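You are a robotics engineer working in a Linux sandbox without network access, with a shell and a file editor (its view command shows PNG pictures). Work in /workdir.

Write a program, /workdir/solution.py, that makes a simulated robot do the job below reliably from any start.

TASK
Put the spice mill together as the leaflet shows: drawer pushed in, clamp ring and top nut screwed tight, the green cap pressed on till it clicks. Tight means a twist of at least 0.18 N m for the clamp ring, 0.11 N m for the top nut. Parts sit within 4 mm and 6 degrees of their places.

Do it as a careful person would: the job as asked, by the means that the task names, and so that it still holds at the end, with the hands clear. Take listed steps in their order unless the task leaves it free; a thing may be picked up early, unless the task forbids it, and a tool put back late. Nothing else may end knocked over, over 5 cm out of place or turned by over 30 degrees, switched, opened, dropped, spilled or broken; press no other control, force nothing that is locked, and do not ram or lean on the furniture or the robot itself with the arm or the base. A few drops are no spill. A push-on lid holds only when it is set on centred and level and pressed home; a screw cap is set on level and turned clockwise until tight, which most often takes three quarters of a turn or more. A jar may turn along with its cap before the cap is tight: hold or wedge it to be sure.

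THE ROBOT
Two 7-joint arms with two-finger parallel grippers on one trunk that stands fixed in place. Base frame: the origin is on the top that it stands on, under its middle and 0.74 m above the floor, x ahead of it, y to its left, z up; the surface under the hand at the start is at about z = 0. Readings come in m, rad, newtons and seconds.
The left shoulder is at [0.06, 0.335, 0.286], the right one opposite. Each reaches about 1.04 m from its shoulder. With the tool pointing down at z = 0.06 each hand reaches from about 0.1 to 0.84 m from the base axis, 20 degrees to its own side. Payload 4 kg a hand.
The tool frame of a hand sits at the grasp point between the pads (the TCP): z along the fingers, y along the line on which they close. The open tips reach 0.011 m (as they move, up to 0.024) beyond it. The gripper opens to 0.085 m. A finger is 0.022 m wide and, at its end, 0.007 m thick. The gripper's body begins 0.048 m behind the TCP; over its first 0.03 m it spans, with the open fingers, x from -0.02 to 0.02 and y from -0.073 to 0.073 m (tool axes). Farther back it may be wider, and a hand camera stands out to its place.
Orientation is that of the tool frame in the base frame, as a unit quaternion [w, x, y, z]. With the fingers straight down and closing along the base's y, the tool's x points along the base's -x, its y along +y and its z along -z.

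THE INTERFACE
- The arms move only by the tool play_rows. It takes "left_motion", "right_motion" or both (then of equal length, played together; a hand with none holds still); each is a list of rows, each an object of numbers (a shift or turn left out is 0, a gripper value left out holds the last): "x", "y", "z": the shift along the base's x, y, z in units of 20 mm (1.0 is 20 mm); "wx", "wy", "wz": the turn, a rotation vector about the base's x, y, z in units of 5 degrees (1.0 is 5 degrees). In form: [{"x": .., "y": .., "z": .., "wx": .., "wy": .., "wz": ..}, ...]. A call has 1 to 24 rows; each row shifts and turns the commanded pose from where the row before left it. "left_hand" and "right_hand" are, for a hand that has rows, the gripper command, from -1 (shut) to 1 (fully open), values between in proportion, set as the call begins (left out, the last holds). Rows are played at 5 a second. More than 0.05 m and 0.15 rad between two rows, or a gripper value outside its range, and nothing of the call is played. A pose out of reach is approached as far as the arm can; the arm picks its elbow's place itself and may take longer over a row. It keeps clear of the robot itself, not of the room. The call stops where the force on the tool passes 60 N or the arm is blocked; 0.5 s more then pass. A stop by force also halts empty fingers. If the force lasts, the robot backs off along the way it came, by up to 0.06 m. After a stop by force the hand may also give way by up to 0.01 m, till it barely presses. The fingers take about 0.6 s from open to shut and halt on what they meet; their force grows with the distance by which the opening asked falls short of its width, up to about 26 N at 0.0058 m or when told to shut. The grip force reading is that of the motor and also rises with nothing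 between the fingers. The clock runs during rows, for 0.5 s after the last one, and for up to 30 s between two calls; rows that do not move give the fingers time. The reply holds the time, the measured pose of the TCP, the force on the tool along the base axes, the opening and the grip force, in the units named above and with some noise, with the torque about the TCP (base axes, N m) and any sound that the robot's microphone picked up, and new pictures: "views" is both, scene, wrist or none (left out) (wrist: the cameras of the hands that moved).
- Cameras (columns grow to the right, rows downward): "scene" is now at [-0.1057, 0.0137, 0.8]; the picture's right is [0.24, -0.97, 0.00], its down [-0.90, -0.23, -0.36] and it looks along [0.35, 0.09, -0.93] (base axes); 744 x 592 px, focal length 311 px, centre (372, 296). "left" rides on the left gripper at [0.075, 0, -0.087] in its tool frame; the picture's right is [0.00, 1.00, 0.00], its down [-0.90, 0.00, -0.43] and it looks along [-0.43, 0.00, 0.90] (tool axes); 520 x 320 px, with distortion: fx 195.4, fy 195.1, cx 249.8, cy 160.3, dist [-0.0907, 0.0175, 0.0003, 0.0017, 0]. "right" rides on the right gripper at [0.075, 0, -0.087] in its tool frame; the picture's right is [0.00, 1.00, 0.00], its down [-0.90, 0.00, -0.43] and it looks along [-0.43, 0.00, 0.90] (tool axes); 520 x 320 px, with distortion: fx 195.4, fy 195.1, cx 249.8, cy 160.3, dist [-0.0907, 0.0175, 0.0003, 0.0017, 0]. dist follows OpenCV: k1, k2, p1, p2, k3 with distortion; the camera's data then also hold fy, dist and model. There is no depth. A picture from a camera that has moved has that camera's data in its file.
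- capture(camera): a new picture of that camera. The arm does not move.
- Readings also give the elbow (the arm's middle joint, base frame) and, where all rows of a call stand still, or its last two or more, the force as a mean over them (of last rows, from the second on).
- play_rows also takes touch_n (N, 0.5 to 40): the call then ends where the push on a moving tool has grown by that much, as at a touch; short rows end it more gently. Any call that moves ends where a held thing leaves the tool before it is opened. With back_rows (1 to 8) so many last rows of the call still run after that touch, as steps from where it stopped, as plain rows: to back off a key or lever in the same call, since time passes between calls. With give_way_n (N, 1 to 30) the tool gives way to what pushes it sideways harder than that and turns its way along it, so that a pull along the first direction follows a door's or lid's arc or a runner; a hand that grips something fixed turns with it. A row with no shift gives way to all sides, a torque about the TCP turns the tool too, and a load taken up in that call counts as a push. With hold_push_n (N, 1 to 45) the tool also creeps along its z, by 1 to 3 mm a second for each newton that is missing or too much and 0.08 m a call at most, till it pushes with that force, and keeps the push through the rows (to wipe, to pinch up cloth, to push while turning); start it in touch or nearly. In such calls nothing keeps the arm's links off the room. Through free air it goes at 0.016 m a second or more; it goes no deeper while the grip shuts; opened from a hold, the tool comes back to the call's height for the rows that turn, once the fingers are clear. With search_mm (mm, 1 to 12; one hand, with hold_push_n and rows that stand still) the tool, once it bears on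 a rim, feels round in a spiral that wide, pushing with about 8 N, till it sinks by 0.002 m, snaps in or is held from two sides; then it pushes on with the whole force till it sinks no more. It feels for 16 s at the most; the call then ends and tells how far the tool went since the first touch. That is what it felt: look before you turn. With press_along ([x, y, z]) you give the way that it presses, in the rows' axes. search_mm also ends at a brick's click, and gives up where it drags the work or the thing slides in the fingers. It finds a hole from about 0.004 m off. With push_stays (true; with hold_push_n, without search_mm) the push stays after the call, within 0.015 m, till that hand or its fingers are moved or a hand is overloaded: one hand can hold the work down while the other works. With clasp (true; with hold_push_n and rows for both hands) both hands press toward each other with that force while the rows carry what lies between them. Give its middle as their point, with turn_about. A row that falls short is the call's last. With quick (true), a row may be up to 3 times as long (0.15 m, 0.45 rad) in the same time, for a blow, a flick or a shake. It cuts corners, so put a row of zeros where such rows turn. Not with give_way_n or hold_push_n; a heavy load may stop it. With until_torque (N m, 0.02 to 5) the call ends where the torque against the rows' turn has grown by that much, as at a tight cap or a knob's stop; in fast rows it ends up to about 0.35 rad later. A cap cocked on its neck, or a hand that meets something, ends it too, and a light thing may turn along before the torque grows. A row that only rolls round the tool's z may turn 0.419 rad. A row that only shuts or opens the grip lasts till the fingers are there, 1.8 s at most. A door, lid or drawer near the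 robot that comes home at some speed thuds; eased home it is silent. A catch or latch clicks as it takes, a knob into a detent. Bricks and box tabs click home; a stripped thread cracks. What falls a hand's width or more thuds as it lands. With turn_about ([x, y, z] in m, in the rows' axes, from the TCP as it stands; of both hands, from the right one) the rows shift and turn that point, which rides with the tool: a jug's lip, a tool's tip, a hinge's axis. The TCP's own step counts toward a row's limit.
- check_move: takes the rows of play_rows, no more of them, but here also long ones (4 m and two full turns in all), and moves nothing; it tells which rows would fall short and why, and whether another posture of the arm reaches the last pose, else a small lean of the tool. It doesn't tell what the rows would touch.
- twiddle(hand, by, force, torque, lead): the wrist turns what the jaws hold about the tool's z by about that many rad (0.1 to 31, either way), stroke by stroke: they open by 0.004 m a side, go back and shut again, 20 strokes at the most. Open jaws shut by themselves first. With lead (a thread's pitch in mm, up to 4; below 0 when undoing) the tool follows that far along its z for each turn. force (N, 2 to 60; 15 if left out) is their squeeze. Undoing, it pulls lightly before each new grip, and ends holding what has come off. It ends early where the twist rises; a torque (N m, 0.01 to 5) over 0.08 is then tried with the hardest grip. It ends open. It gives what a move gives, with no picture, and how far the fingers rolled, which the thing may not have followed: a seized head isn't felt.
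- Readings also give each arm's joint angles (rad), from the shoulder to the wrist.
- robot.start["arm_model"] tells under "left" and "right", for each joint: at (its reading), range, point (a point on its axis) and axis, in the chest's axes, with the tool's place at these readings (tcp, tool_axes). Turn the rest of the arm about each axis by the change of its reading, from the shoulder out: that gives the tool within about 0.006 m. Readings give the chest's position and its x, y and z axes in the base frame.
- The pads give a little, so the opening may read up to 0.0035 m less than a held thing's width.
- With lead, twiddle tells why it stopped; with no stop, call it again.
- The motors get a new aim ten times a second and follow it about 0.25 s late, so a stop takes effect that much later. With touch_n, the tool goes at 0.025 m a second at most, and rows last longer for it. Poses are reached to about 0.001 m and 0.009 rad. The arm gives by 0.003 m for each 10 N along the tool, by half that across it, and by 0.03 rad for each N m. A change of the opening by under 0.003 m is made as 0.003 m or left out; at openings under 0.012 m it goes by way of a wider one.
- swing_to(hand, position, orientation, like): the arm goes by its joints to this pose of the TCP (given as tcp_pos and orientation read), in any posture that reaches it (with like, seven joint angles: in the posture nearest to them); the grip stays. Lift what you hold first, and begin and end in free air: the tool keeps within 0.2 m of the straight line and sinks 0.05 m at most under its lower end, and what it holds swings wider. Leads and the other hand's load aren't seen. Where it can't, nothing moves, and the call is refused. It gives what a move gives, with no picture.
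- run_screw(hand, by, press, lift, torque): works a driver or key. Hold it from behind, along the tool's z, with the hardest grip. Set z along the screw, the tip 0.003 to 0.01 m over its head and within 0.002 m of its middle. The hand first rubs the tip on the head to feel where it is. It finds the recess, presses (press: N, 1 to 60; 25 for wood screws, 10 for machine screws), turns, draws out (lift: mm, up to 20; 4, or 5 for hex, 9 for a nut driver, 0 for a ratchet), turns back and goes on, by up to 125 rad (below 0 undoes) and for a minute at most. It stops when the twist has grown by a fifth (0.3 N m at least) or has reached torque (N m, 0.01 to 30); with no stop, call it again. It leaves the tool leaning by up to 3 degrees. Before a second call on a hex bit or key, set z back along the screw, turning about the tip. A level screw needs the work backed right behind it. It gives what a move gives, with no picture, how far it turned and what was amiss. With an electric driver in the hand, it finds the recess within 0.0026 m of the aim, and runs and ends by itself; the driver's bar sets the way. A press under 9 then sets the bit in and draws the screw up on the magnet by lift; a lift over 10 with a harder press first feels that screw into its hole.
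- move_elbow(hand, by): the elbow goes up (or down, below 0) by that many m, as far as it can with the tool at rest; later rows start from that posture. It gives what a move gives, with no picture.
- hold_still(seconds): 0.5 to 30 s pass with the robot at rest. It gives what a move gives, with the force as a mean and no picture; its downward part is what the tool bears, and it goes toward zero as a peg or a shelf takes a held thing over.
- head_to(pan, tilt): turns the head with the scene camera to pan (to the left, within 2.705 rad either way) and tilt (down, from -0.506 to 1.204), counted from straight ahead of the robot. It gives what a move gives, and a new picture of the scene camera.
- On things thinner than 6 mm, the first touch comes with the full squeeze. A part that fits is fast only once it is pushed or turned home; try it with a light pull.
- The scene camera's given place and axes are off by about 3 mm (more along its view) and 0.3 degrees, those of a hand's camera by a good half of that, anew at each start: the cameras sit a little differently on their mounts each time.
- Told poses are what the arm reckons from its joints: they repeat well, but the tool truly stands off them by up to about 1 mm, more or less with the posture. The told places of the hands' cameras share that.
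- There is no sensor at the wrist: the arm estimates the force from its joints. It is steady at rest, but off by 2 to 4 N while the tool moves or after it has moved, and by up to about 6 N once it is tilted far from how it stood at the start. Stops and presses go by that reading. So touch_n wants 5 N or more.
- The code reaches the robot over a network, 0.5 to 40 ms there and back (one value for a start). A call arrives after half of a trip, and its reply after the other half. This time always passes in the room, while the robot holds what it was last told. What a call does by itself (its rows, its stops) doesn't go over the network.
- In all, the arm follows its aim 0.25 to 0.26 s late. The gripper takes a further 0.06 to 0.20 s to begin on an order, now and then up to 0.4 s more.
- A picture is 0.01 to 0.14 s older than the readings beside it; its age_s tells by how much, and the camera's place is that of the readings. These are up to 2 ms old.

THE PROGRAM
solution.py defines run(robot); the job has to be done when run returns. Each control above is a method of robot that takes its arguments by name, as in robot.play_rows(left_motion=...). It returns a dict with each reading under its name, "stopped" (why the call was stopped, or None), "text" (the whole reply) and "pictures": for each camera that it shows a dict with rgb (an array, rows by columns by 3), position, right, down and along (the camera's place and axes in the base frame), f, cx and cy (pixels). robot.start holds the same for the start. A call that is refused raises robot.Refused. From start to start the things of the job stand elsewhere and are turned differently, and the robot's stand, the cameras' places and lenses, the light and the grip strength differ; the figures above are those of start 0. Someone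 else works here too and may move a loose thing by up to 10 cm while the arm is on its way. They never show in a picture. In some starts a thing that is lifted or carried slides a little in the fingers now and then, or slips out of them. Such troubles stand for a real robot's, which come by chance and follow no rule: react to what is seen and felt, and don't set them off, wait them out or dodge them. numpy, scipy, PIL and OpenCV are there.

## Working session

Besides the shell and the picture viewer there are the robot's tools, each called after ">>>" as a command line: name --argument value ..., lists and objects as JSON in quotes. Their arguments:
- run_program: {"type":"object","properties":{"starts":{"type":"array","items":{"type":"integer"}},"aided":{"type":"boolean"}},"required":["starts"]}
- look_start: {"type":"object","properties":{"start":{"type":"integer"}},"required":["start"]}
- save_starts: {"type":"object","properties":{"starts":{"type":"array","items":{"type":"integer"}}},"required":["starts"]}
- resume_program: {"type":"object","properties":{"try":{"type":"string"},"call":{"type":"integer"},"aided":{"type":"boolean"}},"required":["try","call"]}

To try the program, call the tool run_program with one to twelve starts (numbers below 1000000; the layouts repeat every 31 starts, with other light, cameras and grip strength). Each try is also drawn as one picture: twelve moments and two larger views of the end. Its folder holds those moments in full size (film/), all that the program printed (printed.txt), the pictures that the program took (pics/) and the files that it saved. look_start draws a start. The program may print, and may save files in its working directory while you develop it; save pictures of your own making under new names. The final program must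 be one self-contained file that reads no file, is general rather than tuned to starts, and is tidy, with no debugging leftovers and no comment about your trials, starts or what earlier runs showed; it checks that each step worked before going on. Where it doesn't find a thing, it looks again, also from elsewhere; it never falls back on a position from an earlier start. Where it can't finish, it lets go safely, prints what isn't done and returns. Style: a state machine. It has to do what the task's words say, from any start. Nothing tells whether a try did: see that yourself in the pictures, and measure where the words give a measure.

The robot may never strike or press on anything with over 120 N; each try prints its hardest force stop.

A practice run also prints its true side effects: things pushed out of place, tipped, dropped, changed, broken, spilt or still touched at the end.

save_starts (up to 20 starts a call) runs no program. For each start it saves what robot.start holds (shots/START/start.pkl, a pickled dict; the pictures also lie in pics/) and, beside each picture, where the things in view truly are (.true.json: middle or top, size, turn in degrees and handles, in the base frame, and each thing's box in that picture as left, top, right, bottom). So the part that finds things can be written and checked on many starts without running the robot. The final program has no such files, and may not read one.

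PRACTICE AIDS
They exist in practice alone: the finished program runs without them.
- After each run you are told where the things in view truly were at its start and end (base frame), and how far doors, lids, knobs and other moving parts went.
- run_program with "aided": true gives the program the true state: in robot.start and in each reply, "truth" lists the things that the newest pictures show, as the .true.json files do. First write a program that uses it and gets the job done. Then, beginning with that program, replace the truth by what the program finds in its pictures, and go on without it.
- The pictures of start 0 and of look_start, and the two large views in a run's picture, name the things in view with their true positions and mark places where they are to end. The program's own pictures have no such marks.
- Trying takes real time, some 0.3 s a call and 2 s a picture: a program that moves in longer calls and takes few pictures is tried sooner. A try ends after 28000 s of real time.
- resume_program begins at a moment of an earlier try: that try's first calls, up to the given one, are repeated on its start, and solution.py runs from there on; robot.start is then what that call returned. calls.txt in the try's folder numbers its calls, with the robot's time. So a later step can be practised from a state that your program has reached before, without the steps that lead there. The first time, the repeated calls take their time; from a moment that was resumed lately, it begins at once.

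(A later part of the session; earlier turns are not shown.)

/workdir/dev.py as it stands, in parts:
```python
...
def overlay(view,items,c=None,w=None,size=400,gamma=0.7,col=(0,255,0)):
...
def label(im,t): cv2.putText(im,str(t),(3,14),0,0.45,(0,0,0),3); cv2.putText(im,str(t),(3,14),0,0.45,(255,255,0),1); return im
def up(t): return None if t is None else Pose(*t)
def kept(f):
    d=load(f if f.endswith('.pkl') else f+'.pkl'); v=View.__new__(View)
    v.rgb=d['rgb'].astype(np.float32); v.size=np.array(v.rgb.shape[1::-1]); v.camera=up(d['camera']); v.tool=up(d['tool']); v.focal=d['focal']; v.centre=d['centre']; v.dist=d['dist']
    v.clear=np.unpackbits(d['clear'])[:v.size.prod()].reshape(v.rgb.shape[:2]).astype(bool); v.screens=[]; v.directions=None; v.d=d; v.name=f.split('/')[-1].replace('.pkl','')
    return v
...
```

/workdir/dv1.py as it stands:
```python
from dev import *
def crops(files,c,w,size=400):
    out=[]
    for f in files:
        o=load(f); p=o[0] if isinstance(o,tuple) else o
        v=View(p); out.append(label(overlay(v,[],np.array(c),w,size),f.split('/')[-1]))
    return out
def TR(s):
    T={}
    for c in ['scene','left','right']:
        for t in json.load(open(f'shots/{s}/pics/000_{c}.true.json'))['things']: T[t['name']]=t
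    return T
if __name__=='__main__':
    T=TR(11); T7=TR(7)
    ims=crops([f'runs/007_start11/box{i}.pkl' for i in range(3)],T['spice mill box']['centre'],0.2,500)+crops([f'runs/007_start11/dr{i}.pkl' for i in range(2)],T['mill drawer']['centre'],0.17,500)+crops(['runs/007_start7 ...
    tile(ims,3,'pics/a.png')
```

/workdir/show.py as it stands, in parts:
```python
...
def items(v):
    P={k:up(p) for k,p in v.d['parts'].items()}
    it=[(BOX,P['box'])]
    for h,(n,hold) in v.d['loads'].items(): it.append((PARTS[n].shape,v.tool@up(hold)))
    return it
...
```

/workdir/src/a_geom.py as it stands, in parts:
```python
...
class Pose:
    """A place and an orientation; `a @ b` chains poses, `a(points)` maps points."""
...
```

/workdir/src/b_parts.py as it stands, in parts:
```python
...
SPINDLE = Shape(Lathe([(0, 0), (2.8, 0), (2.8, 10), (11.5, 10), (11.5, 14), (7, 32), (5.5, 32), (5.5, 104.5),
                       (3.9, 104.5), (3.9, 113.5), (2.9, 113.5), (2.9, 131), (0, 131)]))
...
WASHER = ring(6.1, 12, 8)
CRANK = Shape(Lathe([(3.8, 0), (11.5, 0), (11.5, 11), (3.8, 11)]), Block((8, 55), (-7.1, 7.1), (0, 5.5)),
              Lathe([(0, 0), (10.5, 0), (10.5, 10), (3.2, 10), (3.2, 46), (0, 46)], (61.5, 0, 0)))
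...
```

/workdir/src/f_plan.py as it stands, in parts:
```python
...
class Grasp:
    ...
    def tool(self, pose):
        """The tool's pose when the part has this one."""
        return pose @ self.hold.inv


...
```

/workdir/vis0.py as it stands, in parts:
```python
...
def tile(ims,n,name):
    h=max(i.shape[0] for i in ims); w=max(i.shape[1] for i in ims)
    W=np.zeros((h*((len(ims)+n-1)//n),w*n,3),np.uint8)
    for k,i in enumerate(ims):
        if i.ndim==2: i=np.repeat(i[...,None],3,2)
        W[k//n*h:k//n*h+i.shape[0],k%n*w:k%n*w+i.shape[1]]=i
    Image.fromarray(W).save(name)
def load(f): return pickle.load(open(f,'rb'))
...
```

```bash
cd /workdir; ls runs/024_start10 runs/024_start10/film; cat runs/024_start10/printed.txt | cut -c1-220 | head -80
```

```text
runs/024_start10:
calls.txt
crank_done.pkl
crank_in.pkl
crank_over.pkl
film
film.png
joints.txt
lock collar_done.pkl
lock collar_in.pkl
lock collar_over.pkl
mark_crank_done.pkl
mark_crank_over.pkl
mark_lock_done.pkl
mark_lock_over.pkl
mark_nut_on.pkl
mark_top_over.pkl
pics
printed.txt
see1_crank.pkl
see2_lock collar.pkl
see3_top nut.pkl
solution.py
top nut_in.pkl
top nut_over.pkl
top_tw0.pkl
top_tw1.pkl

runs/024_start10/film:
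00_168s.png
01_249s.png
02_264s.png
03_294s.png
04_329s.png
05_366s.png
06_389s.png
07_437s.png
08_487s.png
09_542s.png
10_571s.png
11_618s.png
crank left seen [-0.13  0.4   0.01] 0.61 open 0.037 pitch 0
taken t 426.9 p [ 285.8 -203.    72.5] err [-0.2  0.2 -0.2] F [ 1.8 -1.2 -0.6] M [ 0.1   0.06 -0.14] op 0.0211 | 
MARK crank_over call 176 t 429.4
crank_over box [ 0.09 -0.12 -0.  ] -0.02 0.63 156
crank_over hold [-25.87  15.13   3.5 ] tight [ 1.02 -0.02  0.01] 0.33
    free [-0.15  0.59  1.06] [-0.65  0.02  1.02] 0.35
   T crank (array([279.,  26., 249.]), 158.0, 3, [0.224, 0.274])
    err [-0.35  0.03]
   peck 0 [0. 0.] [ 0.01 -0.4 ] 0.0 [ 0.9 -1.6  5.8]
   peck 1 [0.  0.4] [0.08 0.1 ] 0.0 [ 0.7 -1.9  3.3]
   peck 2 [-0.8  0. ] [-0.62 -0.19] -0.3 [ 1.2 -1.9  3.4]
   peck 3 [1. 0.] [1.21 0.38] -0.1 [-0.1  1.1  5.2]
   peck 4 [-0.6  0.6] [-0.48  0.8 ] -0.3 [-0.9  0.1  4.6]
   peck 5 [ 0.8 -0.4] [ 0.57 -0.68] -0.2 [ 1.1 -0.5  4.5]
   peck 6 [0.4 0.6] [0.44 1.29] -0.5 [ 0.6 -2.2  3.3]
   peck 7 [-1.2  0.2] [-1.62 -0.6 ] -0.6 [ 0.9 -0.5  5. ]
   peck 8 [-1.2  0.4] [-0.98  0.17] -0.4 [-1.2  0.5  5.3]
   peck 9 [0.6 0.2] [-0.41  0.74] -0.5 [-0.1 -1.3  5. ]
   peck 10 [0.6 0.2] [0.86 0.16] -0.3 [ 1.1 -1.4  2.2]
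   peck 11 [-0.6 -1. ] [-0.21 -0.74] -0.3 [-0.7 -2.7  3. ]
   peck 12 [ 1.4 -0.4] [ 1.07 -0.33] -0.3 [-0.6 -2.   4.9]
   peck 13 [-1.6  0.4] [-1.47  0.53] -1.1 [-0.6  0.2  3.4]
   peck 14 [0.4 0.6] [ 0.79 -0.05] -0.5 [-1.  -3.2  5.6]
   peck 15 [-0.8 -1. ] [-1.06 -1.45] -0.8 [ 0.3 -1.3  2. ]
   peck 16 [0.4 0.6] [0.37 1.08] -0.8 [-0.1 -0.1  3.2]
   peck 17 [ 1.8 -0.2] [ 1.78 -0.19] -1.0 [-0.2 -1.2  6.3]
   peck 18 [ 0.4 -1.4] [ 0.08 -1.04] -0.8 [ 0.1 -2.2  4.2]
   peck 19 [ 1.2 -1.2] [ 0.64 -1.17] -2.8 [-0.5 -3.   0.6]
   peck 0 [0. 0.] [-0.62 -0.61] -2.3 [ 1.  -2.   1.8]
   peck 0 [0. 0.] [-1.26 -0.11] -1.6 [-0.5  0.3 -0.1]
crank in [ 0.08  0.74 -2.94] F [0.2 0.3 0.7]
   T crank (array([272.,   7., 193.]), -170.0, 8, [0.164, 0.221])
   T box (array([311.,  10.,  53.]), -90.0, 0, [0.012, 0.094])
   T spindle (array([308.,  12., 132.]), -110.0, 3, [0.066, 0.198])
   T crank (array([277.,   5., 194.]), -170.0, 5, [0.167, 0.22])
   T box (array([311.,  10.,  53.]), -90.0, 0, [0.012, 0.094])
MARK crank_done call 208 t 522.9
lock collar left seen [ 0.16 -0.49 -0.  ] 0.75 open 0.034 pitch 0
taken t 532.9 p [340.1 289.7  72.9] err [-0.1  0.1  0.3] F [-0.5 -1.3 -0.8] M [ 0.15  0.19 -0.22] op 0.0199 | 
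MARK lock_over call 216 t 536.3
lock collar_over box [-0.06  0.08 -0.  ] -0.04 0.65 157
lock collar_over hold [ 0.06  0.11 21.5 ] tight [0.35 0.05 0.01] 0.46
    free [-0.83  0.77  1.2 ] [-0.74  2.12 -0.01] 0.57
   T lock collar (array([311.,  10., 232.]), -135.0, 0, [0.228, 0.236])
    err [-0.12 -0.18]
lock collar in [ 0.3  -0.04 -1.54] F [ 1.8 -1.6  1.8]
   T lock collar (array([311.,  11., 187.]), -135.0, 0, [0.183, 0.191])
   T box (array([311.,  10.,  53.]), -90.0, 0, [0.012, 0.094])
   T lock collar (array([310.,  10., 187.]), -135.0, 4, [0.182, 0.192])
   T box (array([311.,  10.,  53.]), -90.0, 0, [0.012, 0.094])
MARK lock_done call 223 t 546.2
top nut right seen [ 0.55 -0.41 -0.01] 0.54 open 0.042 pitch 0
taken t 564.7 p [ 288.6 -148.7   72.6] err [ 0.1 -0.3  0.2] F [-0.3 -0.5 -2.5] M [ 0.17 -0.16 -0.04] op 0.0281 | 
MARK top_over call 233 t 569.4
top nut_over box [ 0.73  1.26 -0.01] -0.04 0.79 189
top nut_over hold [ 0.41  0.08 16.  ] tight [-0.84  0.08  0.01] 0.53
    free [-2.02  0.15  1.29] [ 0.23  0.94 -0.  ] 0.65
   T top nut (array([312.,   9., 240.]), -22.0, 0, [0.232, 0.249])
    err [-0.08 -0.07]
top nut in [ 0.53  0.38 -7.45] F [-0.1 -0.1  1. ]
   T top nut (array([313.,  12., 206.]), -22.0, 0, [0.197, 0.214])
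   T box (array([311.,  10.,  53.]), -90.0, 0, [0.012, 0.094])
MARK nut_on call 237 t 574.4
tw t 595.6 p [311.9  11.7 220.6] err [0. 0. 0.] F [-0.1 -0.5 -0.7] M [ 0.15 -0.09  0.08] op 0.042 | fingers rolled: 3.997 | strokes: 3
   T top nut (array([310.,  12., 205.]), 109.0, 1, [0.196, 0.214])
   T box (array([311.,  10.,  53.]), -90.0, 0, [0.012, 0.094])
tw t 617.4 p [312.  12. 221.] err [0. 0. 0.] F [-1.4  0.3  0.4] M [ 0.1  -0.11  0.05] op 0.042 | fingers rolled: 3.997 | strokes: 3
   T top nut (array([311.,  10., 205.]), -119.0, 0, [0.196, 0.213])
   T box (array([311.,  10.,  53.]), -90.0, 0, [0.012, 0.094])
   T crank (array([319., -21., 192.]), -76.0, 3, [0.167, 0.218])
   T spindle (array([311.,  10., 132.]), -16.0, 0, [0.066, 0.197])
477.8518297672272
```

```bash
cd /workdir; cat > t.py <<'E'
from dev import *
ims=[]
for f in ['see1_crank','crank_over','crank_in','crank_done','lock collar_done','top_tw1']:
    v=kept('runs/024_start10/'+f)
    if f=='see1_crank': c=up(v.d['parts']['crank'])(CRANK.middle)
    elif f=='crank_over': c=(v.tool@up(v.d['loads']['left'][1]))(CRANK.middle)
    else: c=up(v.d['parts']['box'])([0,0,0.17])
    ims.append(label(overlay(v,[],c,0.14,520),f))
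tile(ims,3,'pics/t.png')
E
python3 t.py; ls start0/pics; ls runs/024_start10/pics | head -30
```

```text
000_left.json
000_left.png
000_right.json
000_right.png
000_scene.json
000_scene.png
211_left.json
211_left.png
214_left.json
214_left.png
220_left.json
220_left.png
252_left.json
252_left.png
255_left.json
255_left.png
258_left.json
258_left.png
264_left.json
264_left.png
268_left.json
268_left.png
271_left.json
271_left.png
275_right.json
275_right.png
282_right.json
282_right.png
286_right.json
286_right.png
288_right.json
288_right.png
291_right.json
291_right.png
```

View /workdir/pics/t.png

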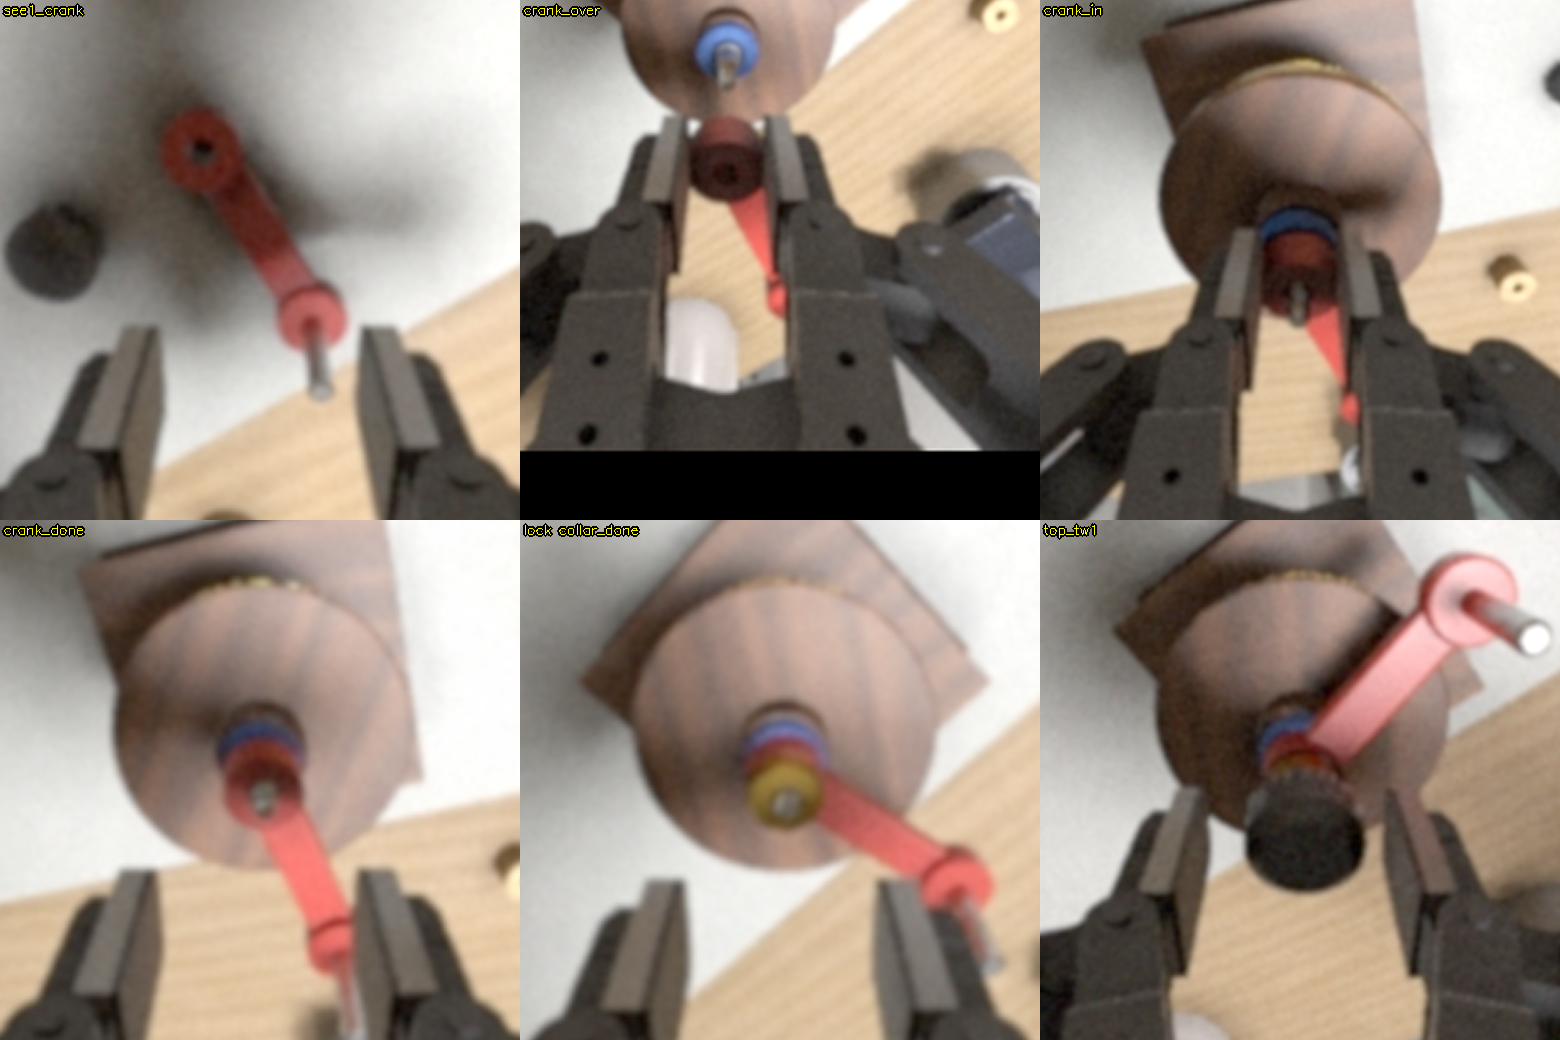

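```bash
cd /workdir; ls shots/0 shots/0/pics; python3 - <<'E'
import json,glob
for s in (0,10):
    seen={}
    for f in glob.glob('shots/%d/pics/*.true.json'%s):
        d=json.load(open(f))
        d=d if isinstance(d,list) else d.get('things',d)
        for t in d: seen[t['name']]=t
    for t in seen.values(): print({k:v for k,v in t.items() if k not in('box',)})
    print()
E
```

```text
shots/0:
pics
start.pkl

shots/0/pics:
000_left.json
000_left.png
000_left.true.json
000_right.json
000_right.png
000_right.true.json
000_scene.json
000_scene.png
000_scene.true.json
{'name': 'spice mill box', 'centre': [0.162, 0.051, 0.049], 'size': [0.128, 0.128, 0.082], 'yaw': -30.0, 'tilt': 6, 'foot_top_z': [0.0, 0.099]}
{'name': 'mill drawer', 'centre': [0.386, 0.408, 0.032], 'size': [0.098, 0.121, 0.04], 'yaw': 101.0, 'tilt': 0, 'foot_top_z': [0.012, 0.052]}
{'name': 'burr ring', 'centre': [0.27, 0.29, 0.023], 'size': [0.036, 0.036, 0.022], 'yaw': -90.0, 'tilt': 0, 'foot_top_z': [0.012, 0.034]}
{'name': 'mill spindle', 'centre': [0.39, 0.22, 0.078], 'size': [0.023, 0.023, 0.131], 'yaw': -90.0, 'tilt': 0, 'foot_top_z': [0.012, 0.143]}
{'name': 'mill hopper', 'centre': [0.495, -0.066, 0.031], 'size': [0.094, 0.093, 0.046], 'yaw': -64.0, 'tilt': 18, 'foot_top_z': [-0.01, 0.072]}
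{'name': 'hopper lid', 'centre': [0.365, -0.298, 0.024], 'size': [0.096, 0.096, 0.024], 'yaw': -90.0, 'tilt': 0, 'foot_top_z': [0.012, 0.036]}
{'name': 'thrust washer', 'centre': [0.373, 0.276, 0.016], 'size': [0.024, 0.024, 0.008], 'yaw': -100.0, 'tilt': 0, 'foot_top_z': [0.012, 0.02]}
{'name': 'mill crank', 'centre': [0.167, -0.216, 0.023], 'size': [0.083, 0.023, 0.046], 'yaw': -114.0, 'tilt': 0, 'foot_top_z': [0.0, 0.046]}
{'name': 'lock collar', 'centre': [0.322, 0.277, 0.016], 'size': [0.02, 0.02, 0.008], 'yaw': -84.0, 'tilt': 0, 'foot_top_z': [0.012, 0.02]}
{'name': 'crank knob', 'centre': [0.277, -0.343, 0.025], 'size': [0.026, 0.026, 0.026], 'yaw': 23.0, 'tilt': 0, 'foot_top_z': [0.012, 0.038]}
{'name': 'clamp ring', 'centre': [0.341, 0.036, 0.02], 'size': [0.054, 0.054, 0.016], 'yaw': -147.0, 'tilt': 0, 'foot_top_z': [0.012, 0.028]}
{'name': 'top nut', 'centre': [0.293, -0.131, 0.021], 'size': [0.028, 0.028, 0.017], 'yaw': -63.0, 'tilt': 0, 'foot_top_z': [0.012, 0.029]}
{'name': 'knob cap', 'centre': [0.167, -0.113, 0.007], 'size': [0.016, 0.016, 0.013], 'yaw': 119.0, 'tilt': 180, 'foot_top_z': [0.0, 0.013]}
{'name': 'spice mill leaflet', 'centre': [0.58, 0.26, 0.133], 'size': [0.42, 0.193, 0.265], 'yaw': -90.0, 'tilt': 0, 'foot_top_z': [0.0, 0.265]}
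{'name': 'white work board', 'centre': [0.34, 0.07, 0.012], 'size': [0.84, 0.28, 0.023], 'yaw': -90.0, 'tilt': 0, 'foot_top_z': [0.0, 0.023]}

{'name': 'spice mill box', 'centre': [0.311, 0.1, 0.053], 'size': [0.128, 0.128, 0.082], 'yaw': 92.0, 'tilt': 0, 'foot_top_z': [0.012, 0.094]}
{'name': 'mill drawer', 'centre': [0.375, 0.387, 0.032], 'size': [0.098, 0.121, 0.04], 'yaw': 22.0, 'tilt': 0, 'foot_top_z': [0.012, 0.052]}
{'name': 'burr ring', 'centre': [0.22, 0.309, 0.023], 'size': [0.036, 0.036, 0.022], 'yaw': 34.0, 'tilt': 0, 'foot_top_z': [0.012, 0.034]}
{'name': 'mill spindle', 'centre': [0.39, 0.22, 0.078], 'size': [0.023, 0.023, 0.131], 'yaw': -90.0, 'tilt': 0, 'foot_top_z': [0.012, 0.143]}
{'name': 'mill hopper', 'centre': [0.459, -0.171, 0.035], 'size': [0.094, 0.093, 0.046], 'yaw': -78.0, 'tilt': 0, 'foot_top_z': [0.012, 0.058]}
{'name': 'hopper lid', 'centre': [0.365, -0.298, 0.024], 'size': [0.096, 0.096, 0.024], 'yaw': -90.0, 'tilt': 0, 'foot_top_z': [0.012, 0.036]}
{'name': 'thrust washer', 'centre': [0.446, 0.282, 0.016], 'size': [0.024, 0.024, 0.008], 'yaw': 127.0, 'tilt': 0, 'foot_top_z': [0.012, 0.02]}
{'name': 'mill crank', 'centre': [0.256, -0.201, 0.035], 'size': [0.083, 0.023, 0.046], 'yaw': 175.0, 'tilt': 0, 'foot_top_z': [0.012, 0.058]}
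{'name': 'lock collar', 'centre': [0.34, 0.29, 0.016], 'size': [0.02, 0.02, 0.008], 'yaw': -90.0, 'tilt': 0, 'foot_top_z': [0.012, 0.02]}
{'name': 'crank knob', 'centre': [0.15, -0.108, 0.013], 'size': [0.026, 0.026, 0.026], 'yaw': 73.0, 'tilt': 0, 'foot_top_z': [0.0, 0.026]}
{'name': 'clamp ring', 'centre': [0.165, 0.183, 0.008], 'size': [0.054, 0.054, 0.016], 'yaw': 162.0, 'tilt': 0, 'foot_top_z': [0.0, 0.016]}
{'name': 'top nut', 'centre': [0.288, -0.148, 0.021], 'size': [0.028, 0.028, 0.017], 'yaw': -17.0, 'tilt': 0, 'foot_top_z': [0.012, 0.029]}
{'name': 'knob cap', 'centre': [0.245, -0.313, 0.019], 'size': [0.016, 0.016, 0.013], 'yaw': -169.0, 'tilt': 0, 'foot_top_z': [0.012, 0.025]}
{'name': 'spice mill leaflet', 'centre': [0.58, 0.26, 0.133], 'size': [0.42, 0.193, 0.265], 'yaw': -90.0, 'tilt': 0, 'foot_top_z': [0.0, 0.265]}
{'name': 'white work board', 'centre': [0.34, 0.07, 0.012], 'size': [0.84, 0.28, 0.023], 'yaw': -90.0, 'tilt': 0, 'foot_top_z': [0.0, 0.023]}
```

View /workdir/runs/024_start10/film.png

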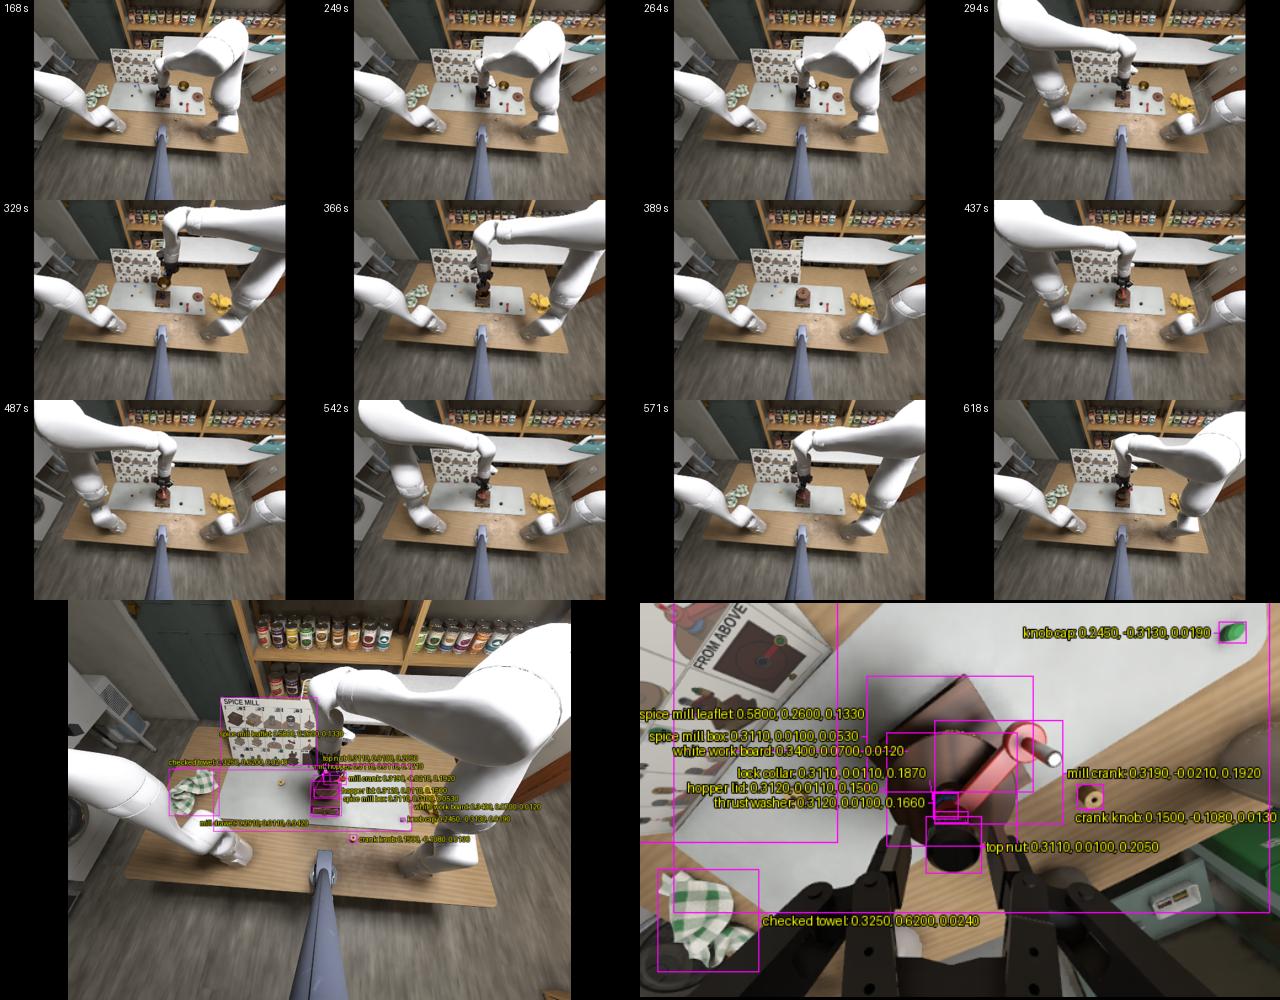

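```bash
cd /workdir; cut -c1-150 runs/024_start10/joints.txt | awk '{print}' | sed -n 8,42p | sed -E 's/\[[^]]*\] \[[^]]*\] (\[[^]]*\] [0-9.]+)/\1/' 
```

```text
176 429.4 play_rows left 9 [310.7  10.9 253.8] [ 0.7 -0.3  1.3] 0.0208 
177 430.2 play_rows left 1 [310.8  10.4 253.7] [ 0.6 -0.4  1.2] 0.0208 
178 431.2 play_rows left 2 [309.9  11.  227.7] [-0.8 -2.5  0.3] 0.0208 
179 432.9 play_rows left 22 [310.2  10.3 223.4] [-1.1 -1.7  0.3] 0.0208 stopped in row 6 
180 437.1 play_rows left 18 [310.1  10.4 223.4] [ 0.9 -1.6  5.8] 0.0208 
181 440.6 play_rows left 15 [310.8  11.  223.4] [ 0.7 -1.9  3.3] 0.0208 
182 444.2 play_rows left 15 [309.5  10.7 223.1] [ 1.2 -1.9  3.4] 0.0208 
183 447.7 play_rows left 15 [311.4  10.  223.3] [-0.1  1.1  5.2] 0.0208 
184 451.4 play_rows left 15 [308.9   9.9 223.1] [-0.9  0.1  4.6] 0.0208 
185 455.0 play_rows left 15 [311.7  11.2 223.2] [ 1.1 -0.5  4.5] 0.0208 
186 458.6 play_rows left 15 [309.2   8.9 222.9] [ 0.6 -2.2  3.3] 0.0208 
187 462.1 play_rows left 15 [310.1  12.7 222.8] [ 0.9 -0.5  5. ] 0.0208 
188 465.6 play_rows left 15 [309.   10.7 223. ] [-1.2  0.5  5.3] 0.0208 
189 469.2 play_rows left 15 [310.   10.9 222.9] [-0.1 -1.3  5. ] 0.0208 
190 472.7 play_rows left 15 [310.3   9.4 223.1] [ 1.1 -1.4  2.2] 0.0208 
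191 476.3 play_rows left 15 [311.2  11.8 223.1] [-0.7 -2.7  3. ] 0.0208 
192 479.8 play_rows left 15 [310.8   9.6 223.1] [-0.6 -2.   4.9] 0.0208 
193 483.4 play_rows left 15 [309.4  11.8 222.3] [-0.6  0.2  3.4] 0.0208 
194 486.9 play_rows left 15 [310.4   9.6 222.9] [-1.  -3.2  5.6] 0.0208 
195 490.4 play_rows left 15 [311.1  12.9 222.6] [ 0.3 -1.3  2. ] 0.0208 
196 494.0 play_rows left 15 [309.3   9.1 222.6] [-0.1 -0.1  3.2] 0.0208 
197 497.5 play_rows left 15 [312.2  10.  222.4] [-0.2 -1.2  6.3] 0.0208 
198 501.1 play_rows left 15 [310.6  10.8 222.6] [ 0.1 -2.2  4.2] 0.0208 
199 504.6 play_rows left 15 [312.1  11.5 220.6] [-0.5 -3.   0.6] 0.0208 
200 507.5 play_rows left 17 [312.2  10.5 207.6] [ 0.7 -1.7  2. ] 0.0208 stopped in row 12
201 511.1 play_rows left 15 [309.8  11.  205.3] [ 1.  -2.   1.8] 0.0208 
202 512.8 play_rows left 7 [310.6  10.4 202.1] [ 1.4 -3.1  1.4] 0.0208 stopped in row 6 (
203 517.8 play_rows left 22 [309.   11.1 200.5] [-0.5  0.3 -0.1] 0.0208 
204 519.1 play_rows left 3 [309.7  10.2 199.9] [0.2 0.3 0.7] 0.0208 stopped in row 3 (lef
205 519.8 play_rows left 1 [308.8  11.2 200. ] [ 0.8 -0.3  1. ] 0.0208 
206 520.8 play_rows left 1 [308.8  11.3 199.9] [-0.1  0.2  1.2] 0.0372 
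207 522.1 play_rows left 4 [308.5  11.3 260.3] [ 0.4 -1.   1.3] 0.0372 
208 522.9 play_rows left 1 [308.8  11.3 260.1] [ 0.3 -1.1  1.1] 0.0372 
209 525.5 play_rows left 10 [339.9 290.2  87.2] [ 2.2 -1.6  0.1] 0.034 
210 526.7 swing_to left 0 [340.2 290.3  87.4] [ 1.6 -2.2  1.1] 0.034 
```

```bash
cd /workdir; cat > t.py <<'E'
from dev import *
ims=[]
v=kept('runs/024_start10/crank_over'); hold=up(v.d['loads']['left'][1]); P=v.tool@hold
print(P(CRANK.middle)*1e3,P.yaw,P.p*1e3,v.tool.p*1e3,v.tool.yaw, v.tool.z)
for n in ('mill crank','mill spindle','thrust washer','hopper lid','mill hopper','spice mill box'): print(v.d['T'][n])
box=up(v.d['parts']['box']); print(box.p*1e3)
ims.append(overlay(v,[(CRANK,P)],P.p,0.07,700))
ims.append(overlay(v,[(SPINDLE,box@Pose([0,0,.054])),(WASHER,box@Pose([0,0,.15]))],box([0,0,.17]),0.05,700))
v=kept('runs/024_start10/see1_crank'); P=up(v.d['parts']['crank']); print(P(CRANK.middle)*1e3,P.yaw,v.d['T']['mill crank'])
ims.append(overlay(v,[(CRANK,P)],P(CRANK.middle),0.11,700))
v=kept('runs/024_start10/crank_in'); hold=up(v.d['loads']['left'][1]); P=v.tool@hold
print(P(CRANK.middle)*1e3,P.yaw,P.p*1e3,v.tool.p*1e3,v.tool.yaw, v.d['T']['mill crank'])
ims.append(overlay(v,[(CRANK,P)],P.p,0.07,700))
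tile(ims,2,'pics/t.png')
E
python3 t.py
```

```text
[281.83  18.09 250.22] 164.83701165887717 [311.02  10.21 227.2 ] [310.8  10.4 253.7] -45.162985568254456 [-0.  0. -1.]
{'name': 'mill crank', 'centre': [0.279, 0.026, 0.249], 'size': [0.083, 0.023, 0.046], 'yaw': 158.0, 'tilt': 3, 'foot_top_z': [0.224, 0.274]}
{'name': 'mill spindle', 'centre': [0.312, 0.01, 0.132], 'size': [0.023, 0.023, 0.131], 'yaw': -132.0, 'tilt': 0, 'foot_top_z': [0.066, 0.197]}
{'name': 'thrust washer', 'centre': [0.312, 0.01, 0.166], 'size': [0.024, 0.024, 0.008], 'yaw': 120.0, 'tilt': 0, 'foot_top_z': [0.162, 0.17]}
{'name': 'hopper lid', 'centre': [0.312, 0.01, 0.15], 'size': [0.096, 0.096, 0.024], 'yaw': -30.0, 'tilt': 0, 'foot_top_z': [0.138, 0.162]}
{'name': 'mill hopper', 'centre': [0.311, 0.011, 0.121], 'size': [0.094, 0.093, 0.046], 'yaw': 32.0, 'tilt': 0, 'foot_top_z': [0.098, 0.144]}
{'name': 'spice mill box', 'centre': [0.311, 0.01, 0.053], 'size': [0.128, 0.128, 0.082], 'yaw': -90.0, 'tilt': 0, 'foot_top_z': [0.012, 0.094]}
[311.03   9.93  11.96]
[ 256. -201.   35.] 174.999999999825 {'name': 'mill crank', 'centre': [0.256, -0.201, 0.035], 'size': [0.083, 0.023, 0.046], 'yaw': 175.0, 'tilt': 0, 'foot_top_z': [0.012, 0.058]}
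[281.14   2.18 196.53] -163.28485611347887 [310.12  10.78 173.5 ] [308.8  11.2 200. ] -13.284612065279608 {'name': 'mill crank', 'centre': [0.272, 0.007, 0.193], 'size': [0.083, 0.023, 0.046], 'yaw': -170.0, 'tilt': 8, 'foot_top_z': [0.164, 0.221]}
```

View /workdir/pics/t.png

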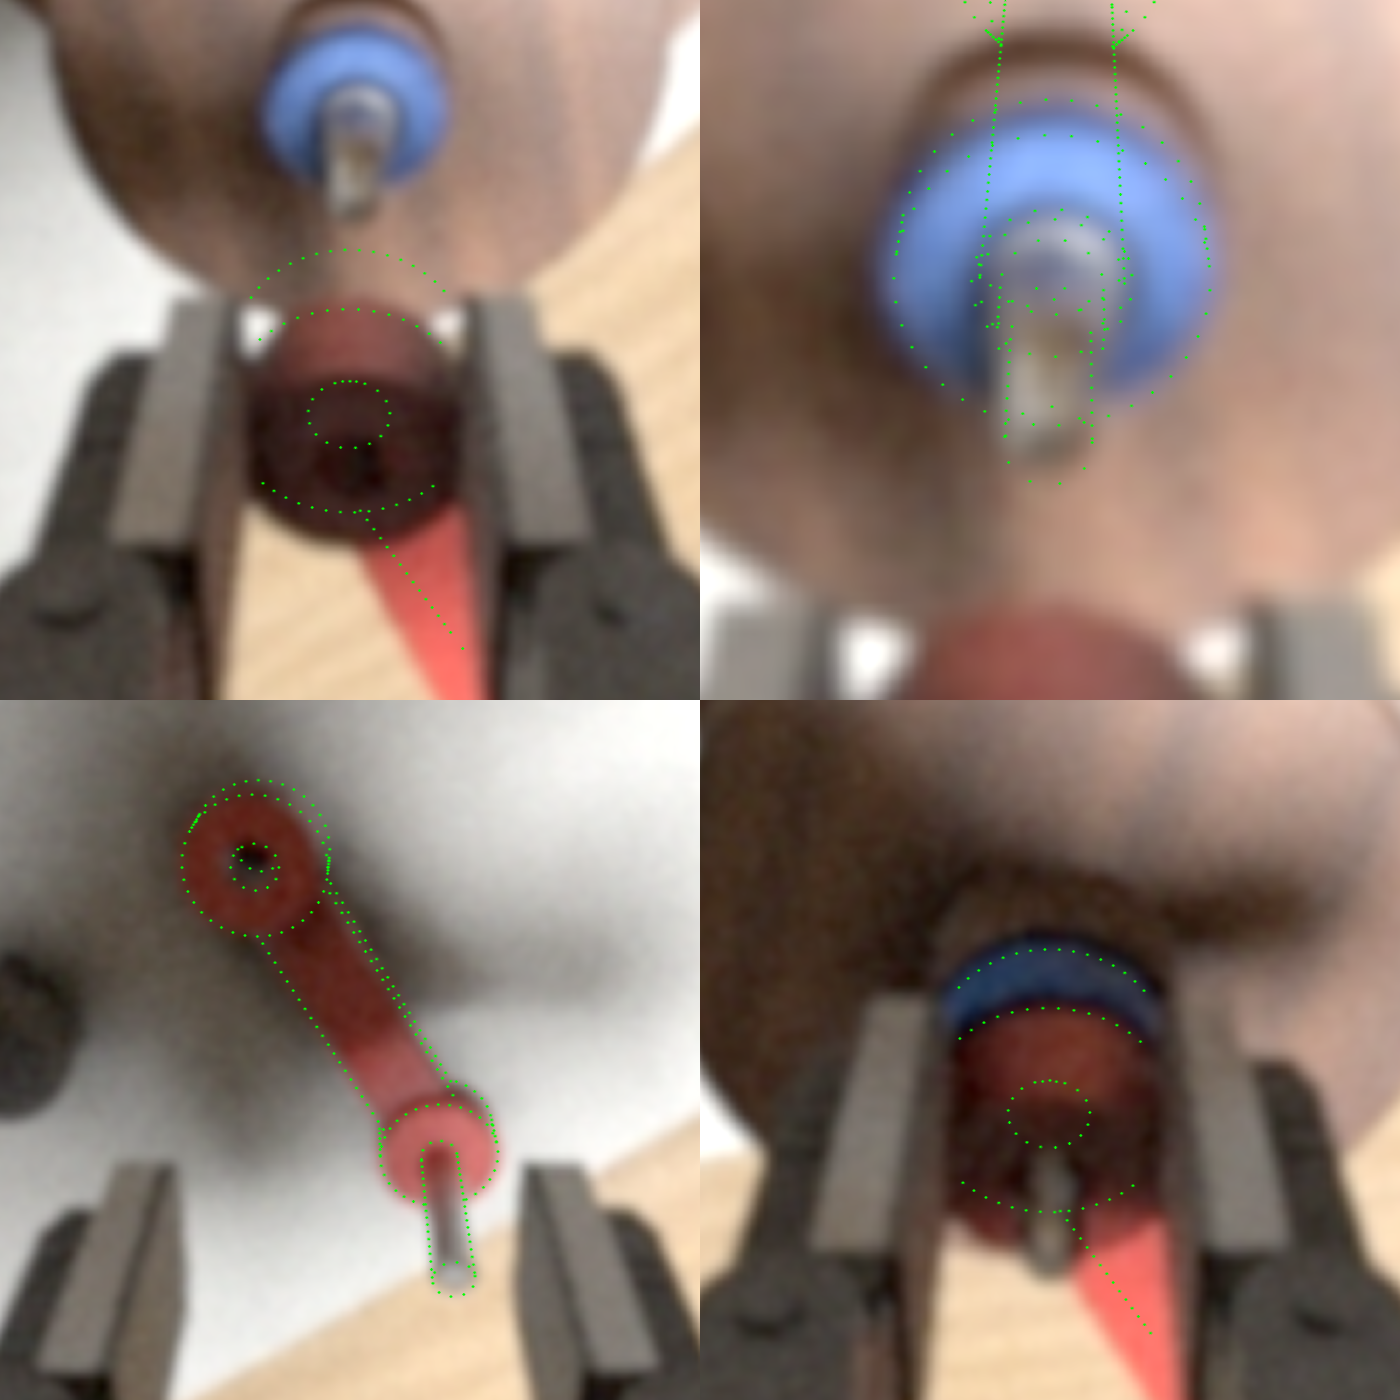

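```bash
cd /workdir; ls runs/0{1,2}*/*over*.pkl runs/0{1,2}*/dith*.pkl | grep -v mark_; cat fitdim.py; ls runs/008_start0; cat vis0.py | head -40
```

```text
runs/010_start10/burr_over.pkl
runs/011_start10/clamp_over.pkl
runs/013_start10/burr ring_over.pkl
runs/013_start10/clamp ring_over.pkl
runs/013_start10/spindle_over.pkl
runs/014_start10/burr ring_over.pkl
runs/014_start10/clamp ring_over.pkl
runs/014_start10/spindle_over.pkl
runs/015_start10/clamp ring_over.pkl
runs/016_start10/burr ring_over.pkl
runs/016_start10/clamp ring_over.pkl
runs/017_start10/dith110.pkl
runs/017_start10/dith126.pkl
runs/017_start10/dith79.pkl
runs/017_start10/dith94.pkl
runs/018_start10/burr ring_over.pkl
runs/018_start10/clamp ring_over.pkl
runs/018_start10/spindle_over.pkl
runs/019_start10/clamp ring_over.pkl
runs/019_start10/hopper_over.pkl
runs/019_start10/spindle_over.pkl
runs/023_start10/hopper_over.pkl
runs/023_start10/lid_over.pkl
runs/023_start10/spindle_over.pkl
runs/023_start10/thrust washer_over.pkl
runs/024_start10/crank_over.pkl
runs/024_start10/lock collar_over.pkl
runs/024_start10/top nut_over.pkl
from dv1 import *
def tpose(t,shape,extra=None):
    R=about(EZ,t['yaw'])
    return Pose(np.array(t['centre'])-R@shape.middle,R)
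def getview(f):
    o=load(f); p=o[0] if isinstance(o,tuple) else o
    v=View(p); v.name=f.split('/')[-2][4:]+'/'+f.split('/')[-1][:-4]; v.o=o[1] if isinstance(o,tuple) else None
    return v
def alledges(shape,eye,sp):
    pieces=[pc for s in shape.solids for pc in s.creases(sp)]+[c for s in shape.solids for c in s.contours(eye,sp)]
    return [np.vstack(x) for x in zip(*pieces)]
def fitdims(make,par,free,groups,reaches=(4,3,3,2,2,1.5,1.2,1,1,0.8),sig=3.0,viewfree=0.5,posefree=(2,2,0.5,0.3,0.3,3)):
    """groups: list of [pose, views]; each view gets own small offset"""
    par=dict(par); p0=dict(par); nv=sum(len(g[1]) for g in groups)
    N=len(free)+6*len(groups)+6*nv
    g0=[g[0] for g in groups]; off=np.zeros((nv,6)); acc=np.zeros((len(groups),6))
    for reach in reaches:
        sh=make(**par); shs=[make(**{**par,k:par[k]+0.003}) for k in free]
        A=[];b=[];w=[];vi=0
        for gi,(pose,views) in enumerate(groups):
            for v in views:
                ps=pose.turned(turn(off[vi,3:]),v.camera.p).shifted(off[vi,:3]); v.ps=ps
                eye=ps.inv(v.camera.p); sp=2.03*v.metres_per_pixel(ps(sh.middle))
                P,T=alledges(sh,eye,sp); keep=~sh.hides(P,eye)&v.shows(v.pixels(ps(P)))&v.unscreened(ps(P))
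                X=ps(P[keep]); uv,n=v.normals(X,T[keep]@ps.R.T)
                if len(X)<4: vi+=1; continue
                gap,cl=v.nearest_edges(uv,n,reach)
                pull=np.column_stack([((v.pixels(X+1e-4*a)-uv)*n).sum(1) for a in np.eye(3)])/1e-4
                J=np.zeros((len(X),N))
                for k,s2 in enumerate(shs):
                    P2,_=alledges(s2,eye,sp)
                    if len(P2)==len(P): J[:,k]=(((P2-P)[keep]@ps.R.T)*pull).sum(1)/0.003
                c=len(free)+6*gi; J[:,c:c+3]=pull; J[:,c+3:c+6]=np.cross(X-pose.p,pull)
                c=len(free)+6*len(groups)+6*vi; J[:,c:c+3]=pull; J[:,c+3:c+6]=np.cross(X-v.camera.p,pull)
                A.append(J);b.append(gap);w.append(cl);vi+=1
        A=np.vstack(A);b=np.concatenate(b);w=np.concatenate(w)
        sd=np.concatenate([[sig]*len(free),np.tile(np.array(posefree)*[1e-3,1e-3,1e-3,.0175,.0175,.0175],len(groups)),np.tile(viewfree*np.array([1e-3]*3+[.004]*3),nv)])
        cur=np.concatenate([[par[k]-p0[k] for k in free],acc.ravel(),off.ravel()])
        x=np.zeros(N)
        for _ in range(4):
            t=0.25*w/(1+((b-A@x)/(0.6*reach))**2)**2
            H=A.T@(A*t[:,None])+np.diag(sd**-2.); x=np.linalg.solve(H,A.T@(t*b)-cur/sd**2)
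        for k,f in enumerate(free): par[f]+=x[k]
        for gi,g in enumerate(groups):
            s=x[len(free)+6*gi:][:6]; acc[gi]+=s; g[0]=g[0].turned(turn(s[3:]),g[0].p).shifted(s[:3])
        off+=x[len(free)+6*len(groups):].reshape(-1,6)
    C=np.sqrt(np.diag(np.linalg.inv(H)))
    print({k:f'{par[k]:.1f}±{C[i]:.1f}' for i,k in enumerate(free)})
    for gi in range(len(groups)): print('pose moved',acc[gi,:3]*1e3,np.degrees(acc[gi,3:]))
    return par,make(**par)
def show(sh,groups,name,n=4,size=400,w=None):
    tile([label(overlay(v,[(sh,v.ps)],size=size,w=w),v.name) for g in groups for v in g[1]],n,name)
calls.txt
film
film.png
pics
printed.txt
scene.pkl
solution.py
sv0left.pkl
sv0right.pkl
sv1left.pkl
sv1right.pkl
sv2left.pkl
sv2right.pkl
sv3left.pkl
sv3right.pkl
import numpy as np, cv2, pickle, json
from PIL import Image
def project(p,X):
    X=np.asarray(X,float); d=X-np.asarray(p['position'])
    z=d@np.asarray(p['along']); x=d@np.asarray(p['right'])/z; y=d@np.asarray(p['down'])/z
    if 'dist' in p:
        k1,k2,p1,p2,k3=p['dist']; r2=x*x+y*y; s=1+k1*r2+k2*r2*r2+k3*r2**3
        x,y=x*s+2*p1*x*y+p2*(r2+2*x*x), y*s+p1*(r2+2*y*y)+2*p2*x*y
    return np.stack([p['f']*x+p['cx'],p.get('fy',p['f'])*y+p['cy']],-1)
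def rays(p,uv):
    uv=np.asarray(uv,float); K=np.array([[p['f'],0,p['cx']],[0,p.get('fy',p['f']),p['cy']],[0,0,1]])
    n=cv2.undistortPointsIter(uv.reshape(-1,1,2),K,np.asarray(p.get('dist',np.zeros(5)),float),None,None,(3,30,1e-9)).reshape(uv.shape)
    d=n[...,:1]*np.asarray(p['right'])+n[...,1:]*np.asarray(p['down'])+np.asarray(p['along'])
    return d/np.linalg.norm(d,axis=-1,keepdims=True)
def onz(p,uv,z):
    d=rays(p,uv); c=np.asarray(p['position']); return c+d*((z-c[2])/d[...,2:])
def tri(ps,uvs):
    A=np.zeros((3,3));b=np.zeros(3)
    for p,uv in zip(ps,uvs):
        d=rays(p,uv); M=np.eye(3)-np.outer(d,d); A+=M; b+=M@np.asarray(p['position'])
    return np.linalg.solve(A,b)
def plane(p,o,u,v,w,h,res,interp=cv2.INTER_CUBIC):
    """picture of the plane through o; columns along u, rows along v"""
    i,j=np.meshgrid((np.arange(int(w/res))-(int(w/res)-1)/2)*res,(np.arange(int(h/res))-(int(h/res)-1)/2)*res)
    X=np.asarray(o)+i[...,None]*np.asarray(u)+j[...,None]*np.asarray(v)
    m=project(p,X).astype(np.float32)
    return cv2.remap(p['rgb'],m[...,0],m[...,1],interp)
def facing(p,c,w,res,up=(0,0,1)):
    a=np.asarray(c)-np.asarray(p['position']); a/=np.linalg.norm(a)
    u=np.cross(a,up)
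    if np.linalg.norm(u)<0.15: u=np.cross(a,(1,0,0))
    u/=np.linalg.norm(u); v=np.cross(a,u)
    return plane(p,c,u,v,w,w,res)
def tile(ims,n,name):
    h=max(i.shape[0] for i in ims); w=max(i.shape[1] for i in ims)
    W=np.zeros((h*((len(ims)+n-1)//n),w*n,3),np.uint8)
    for k,i in enumerate(ims):
        if i.ndim==2: i=np.repeat(i[...,None],3,2)
        W[k//n*h:k//n*h+i.shape[0],k%n*w:k%n*w+i.shape[1]]=i
    Image.fromarray(W).save(name)ls: cannot access 'runs/02*/dith*.pkl': No such file or directory
```

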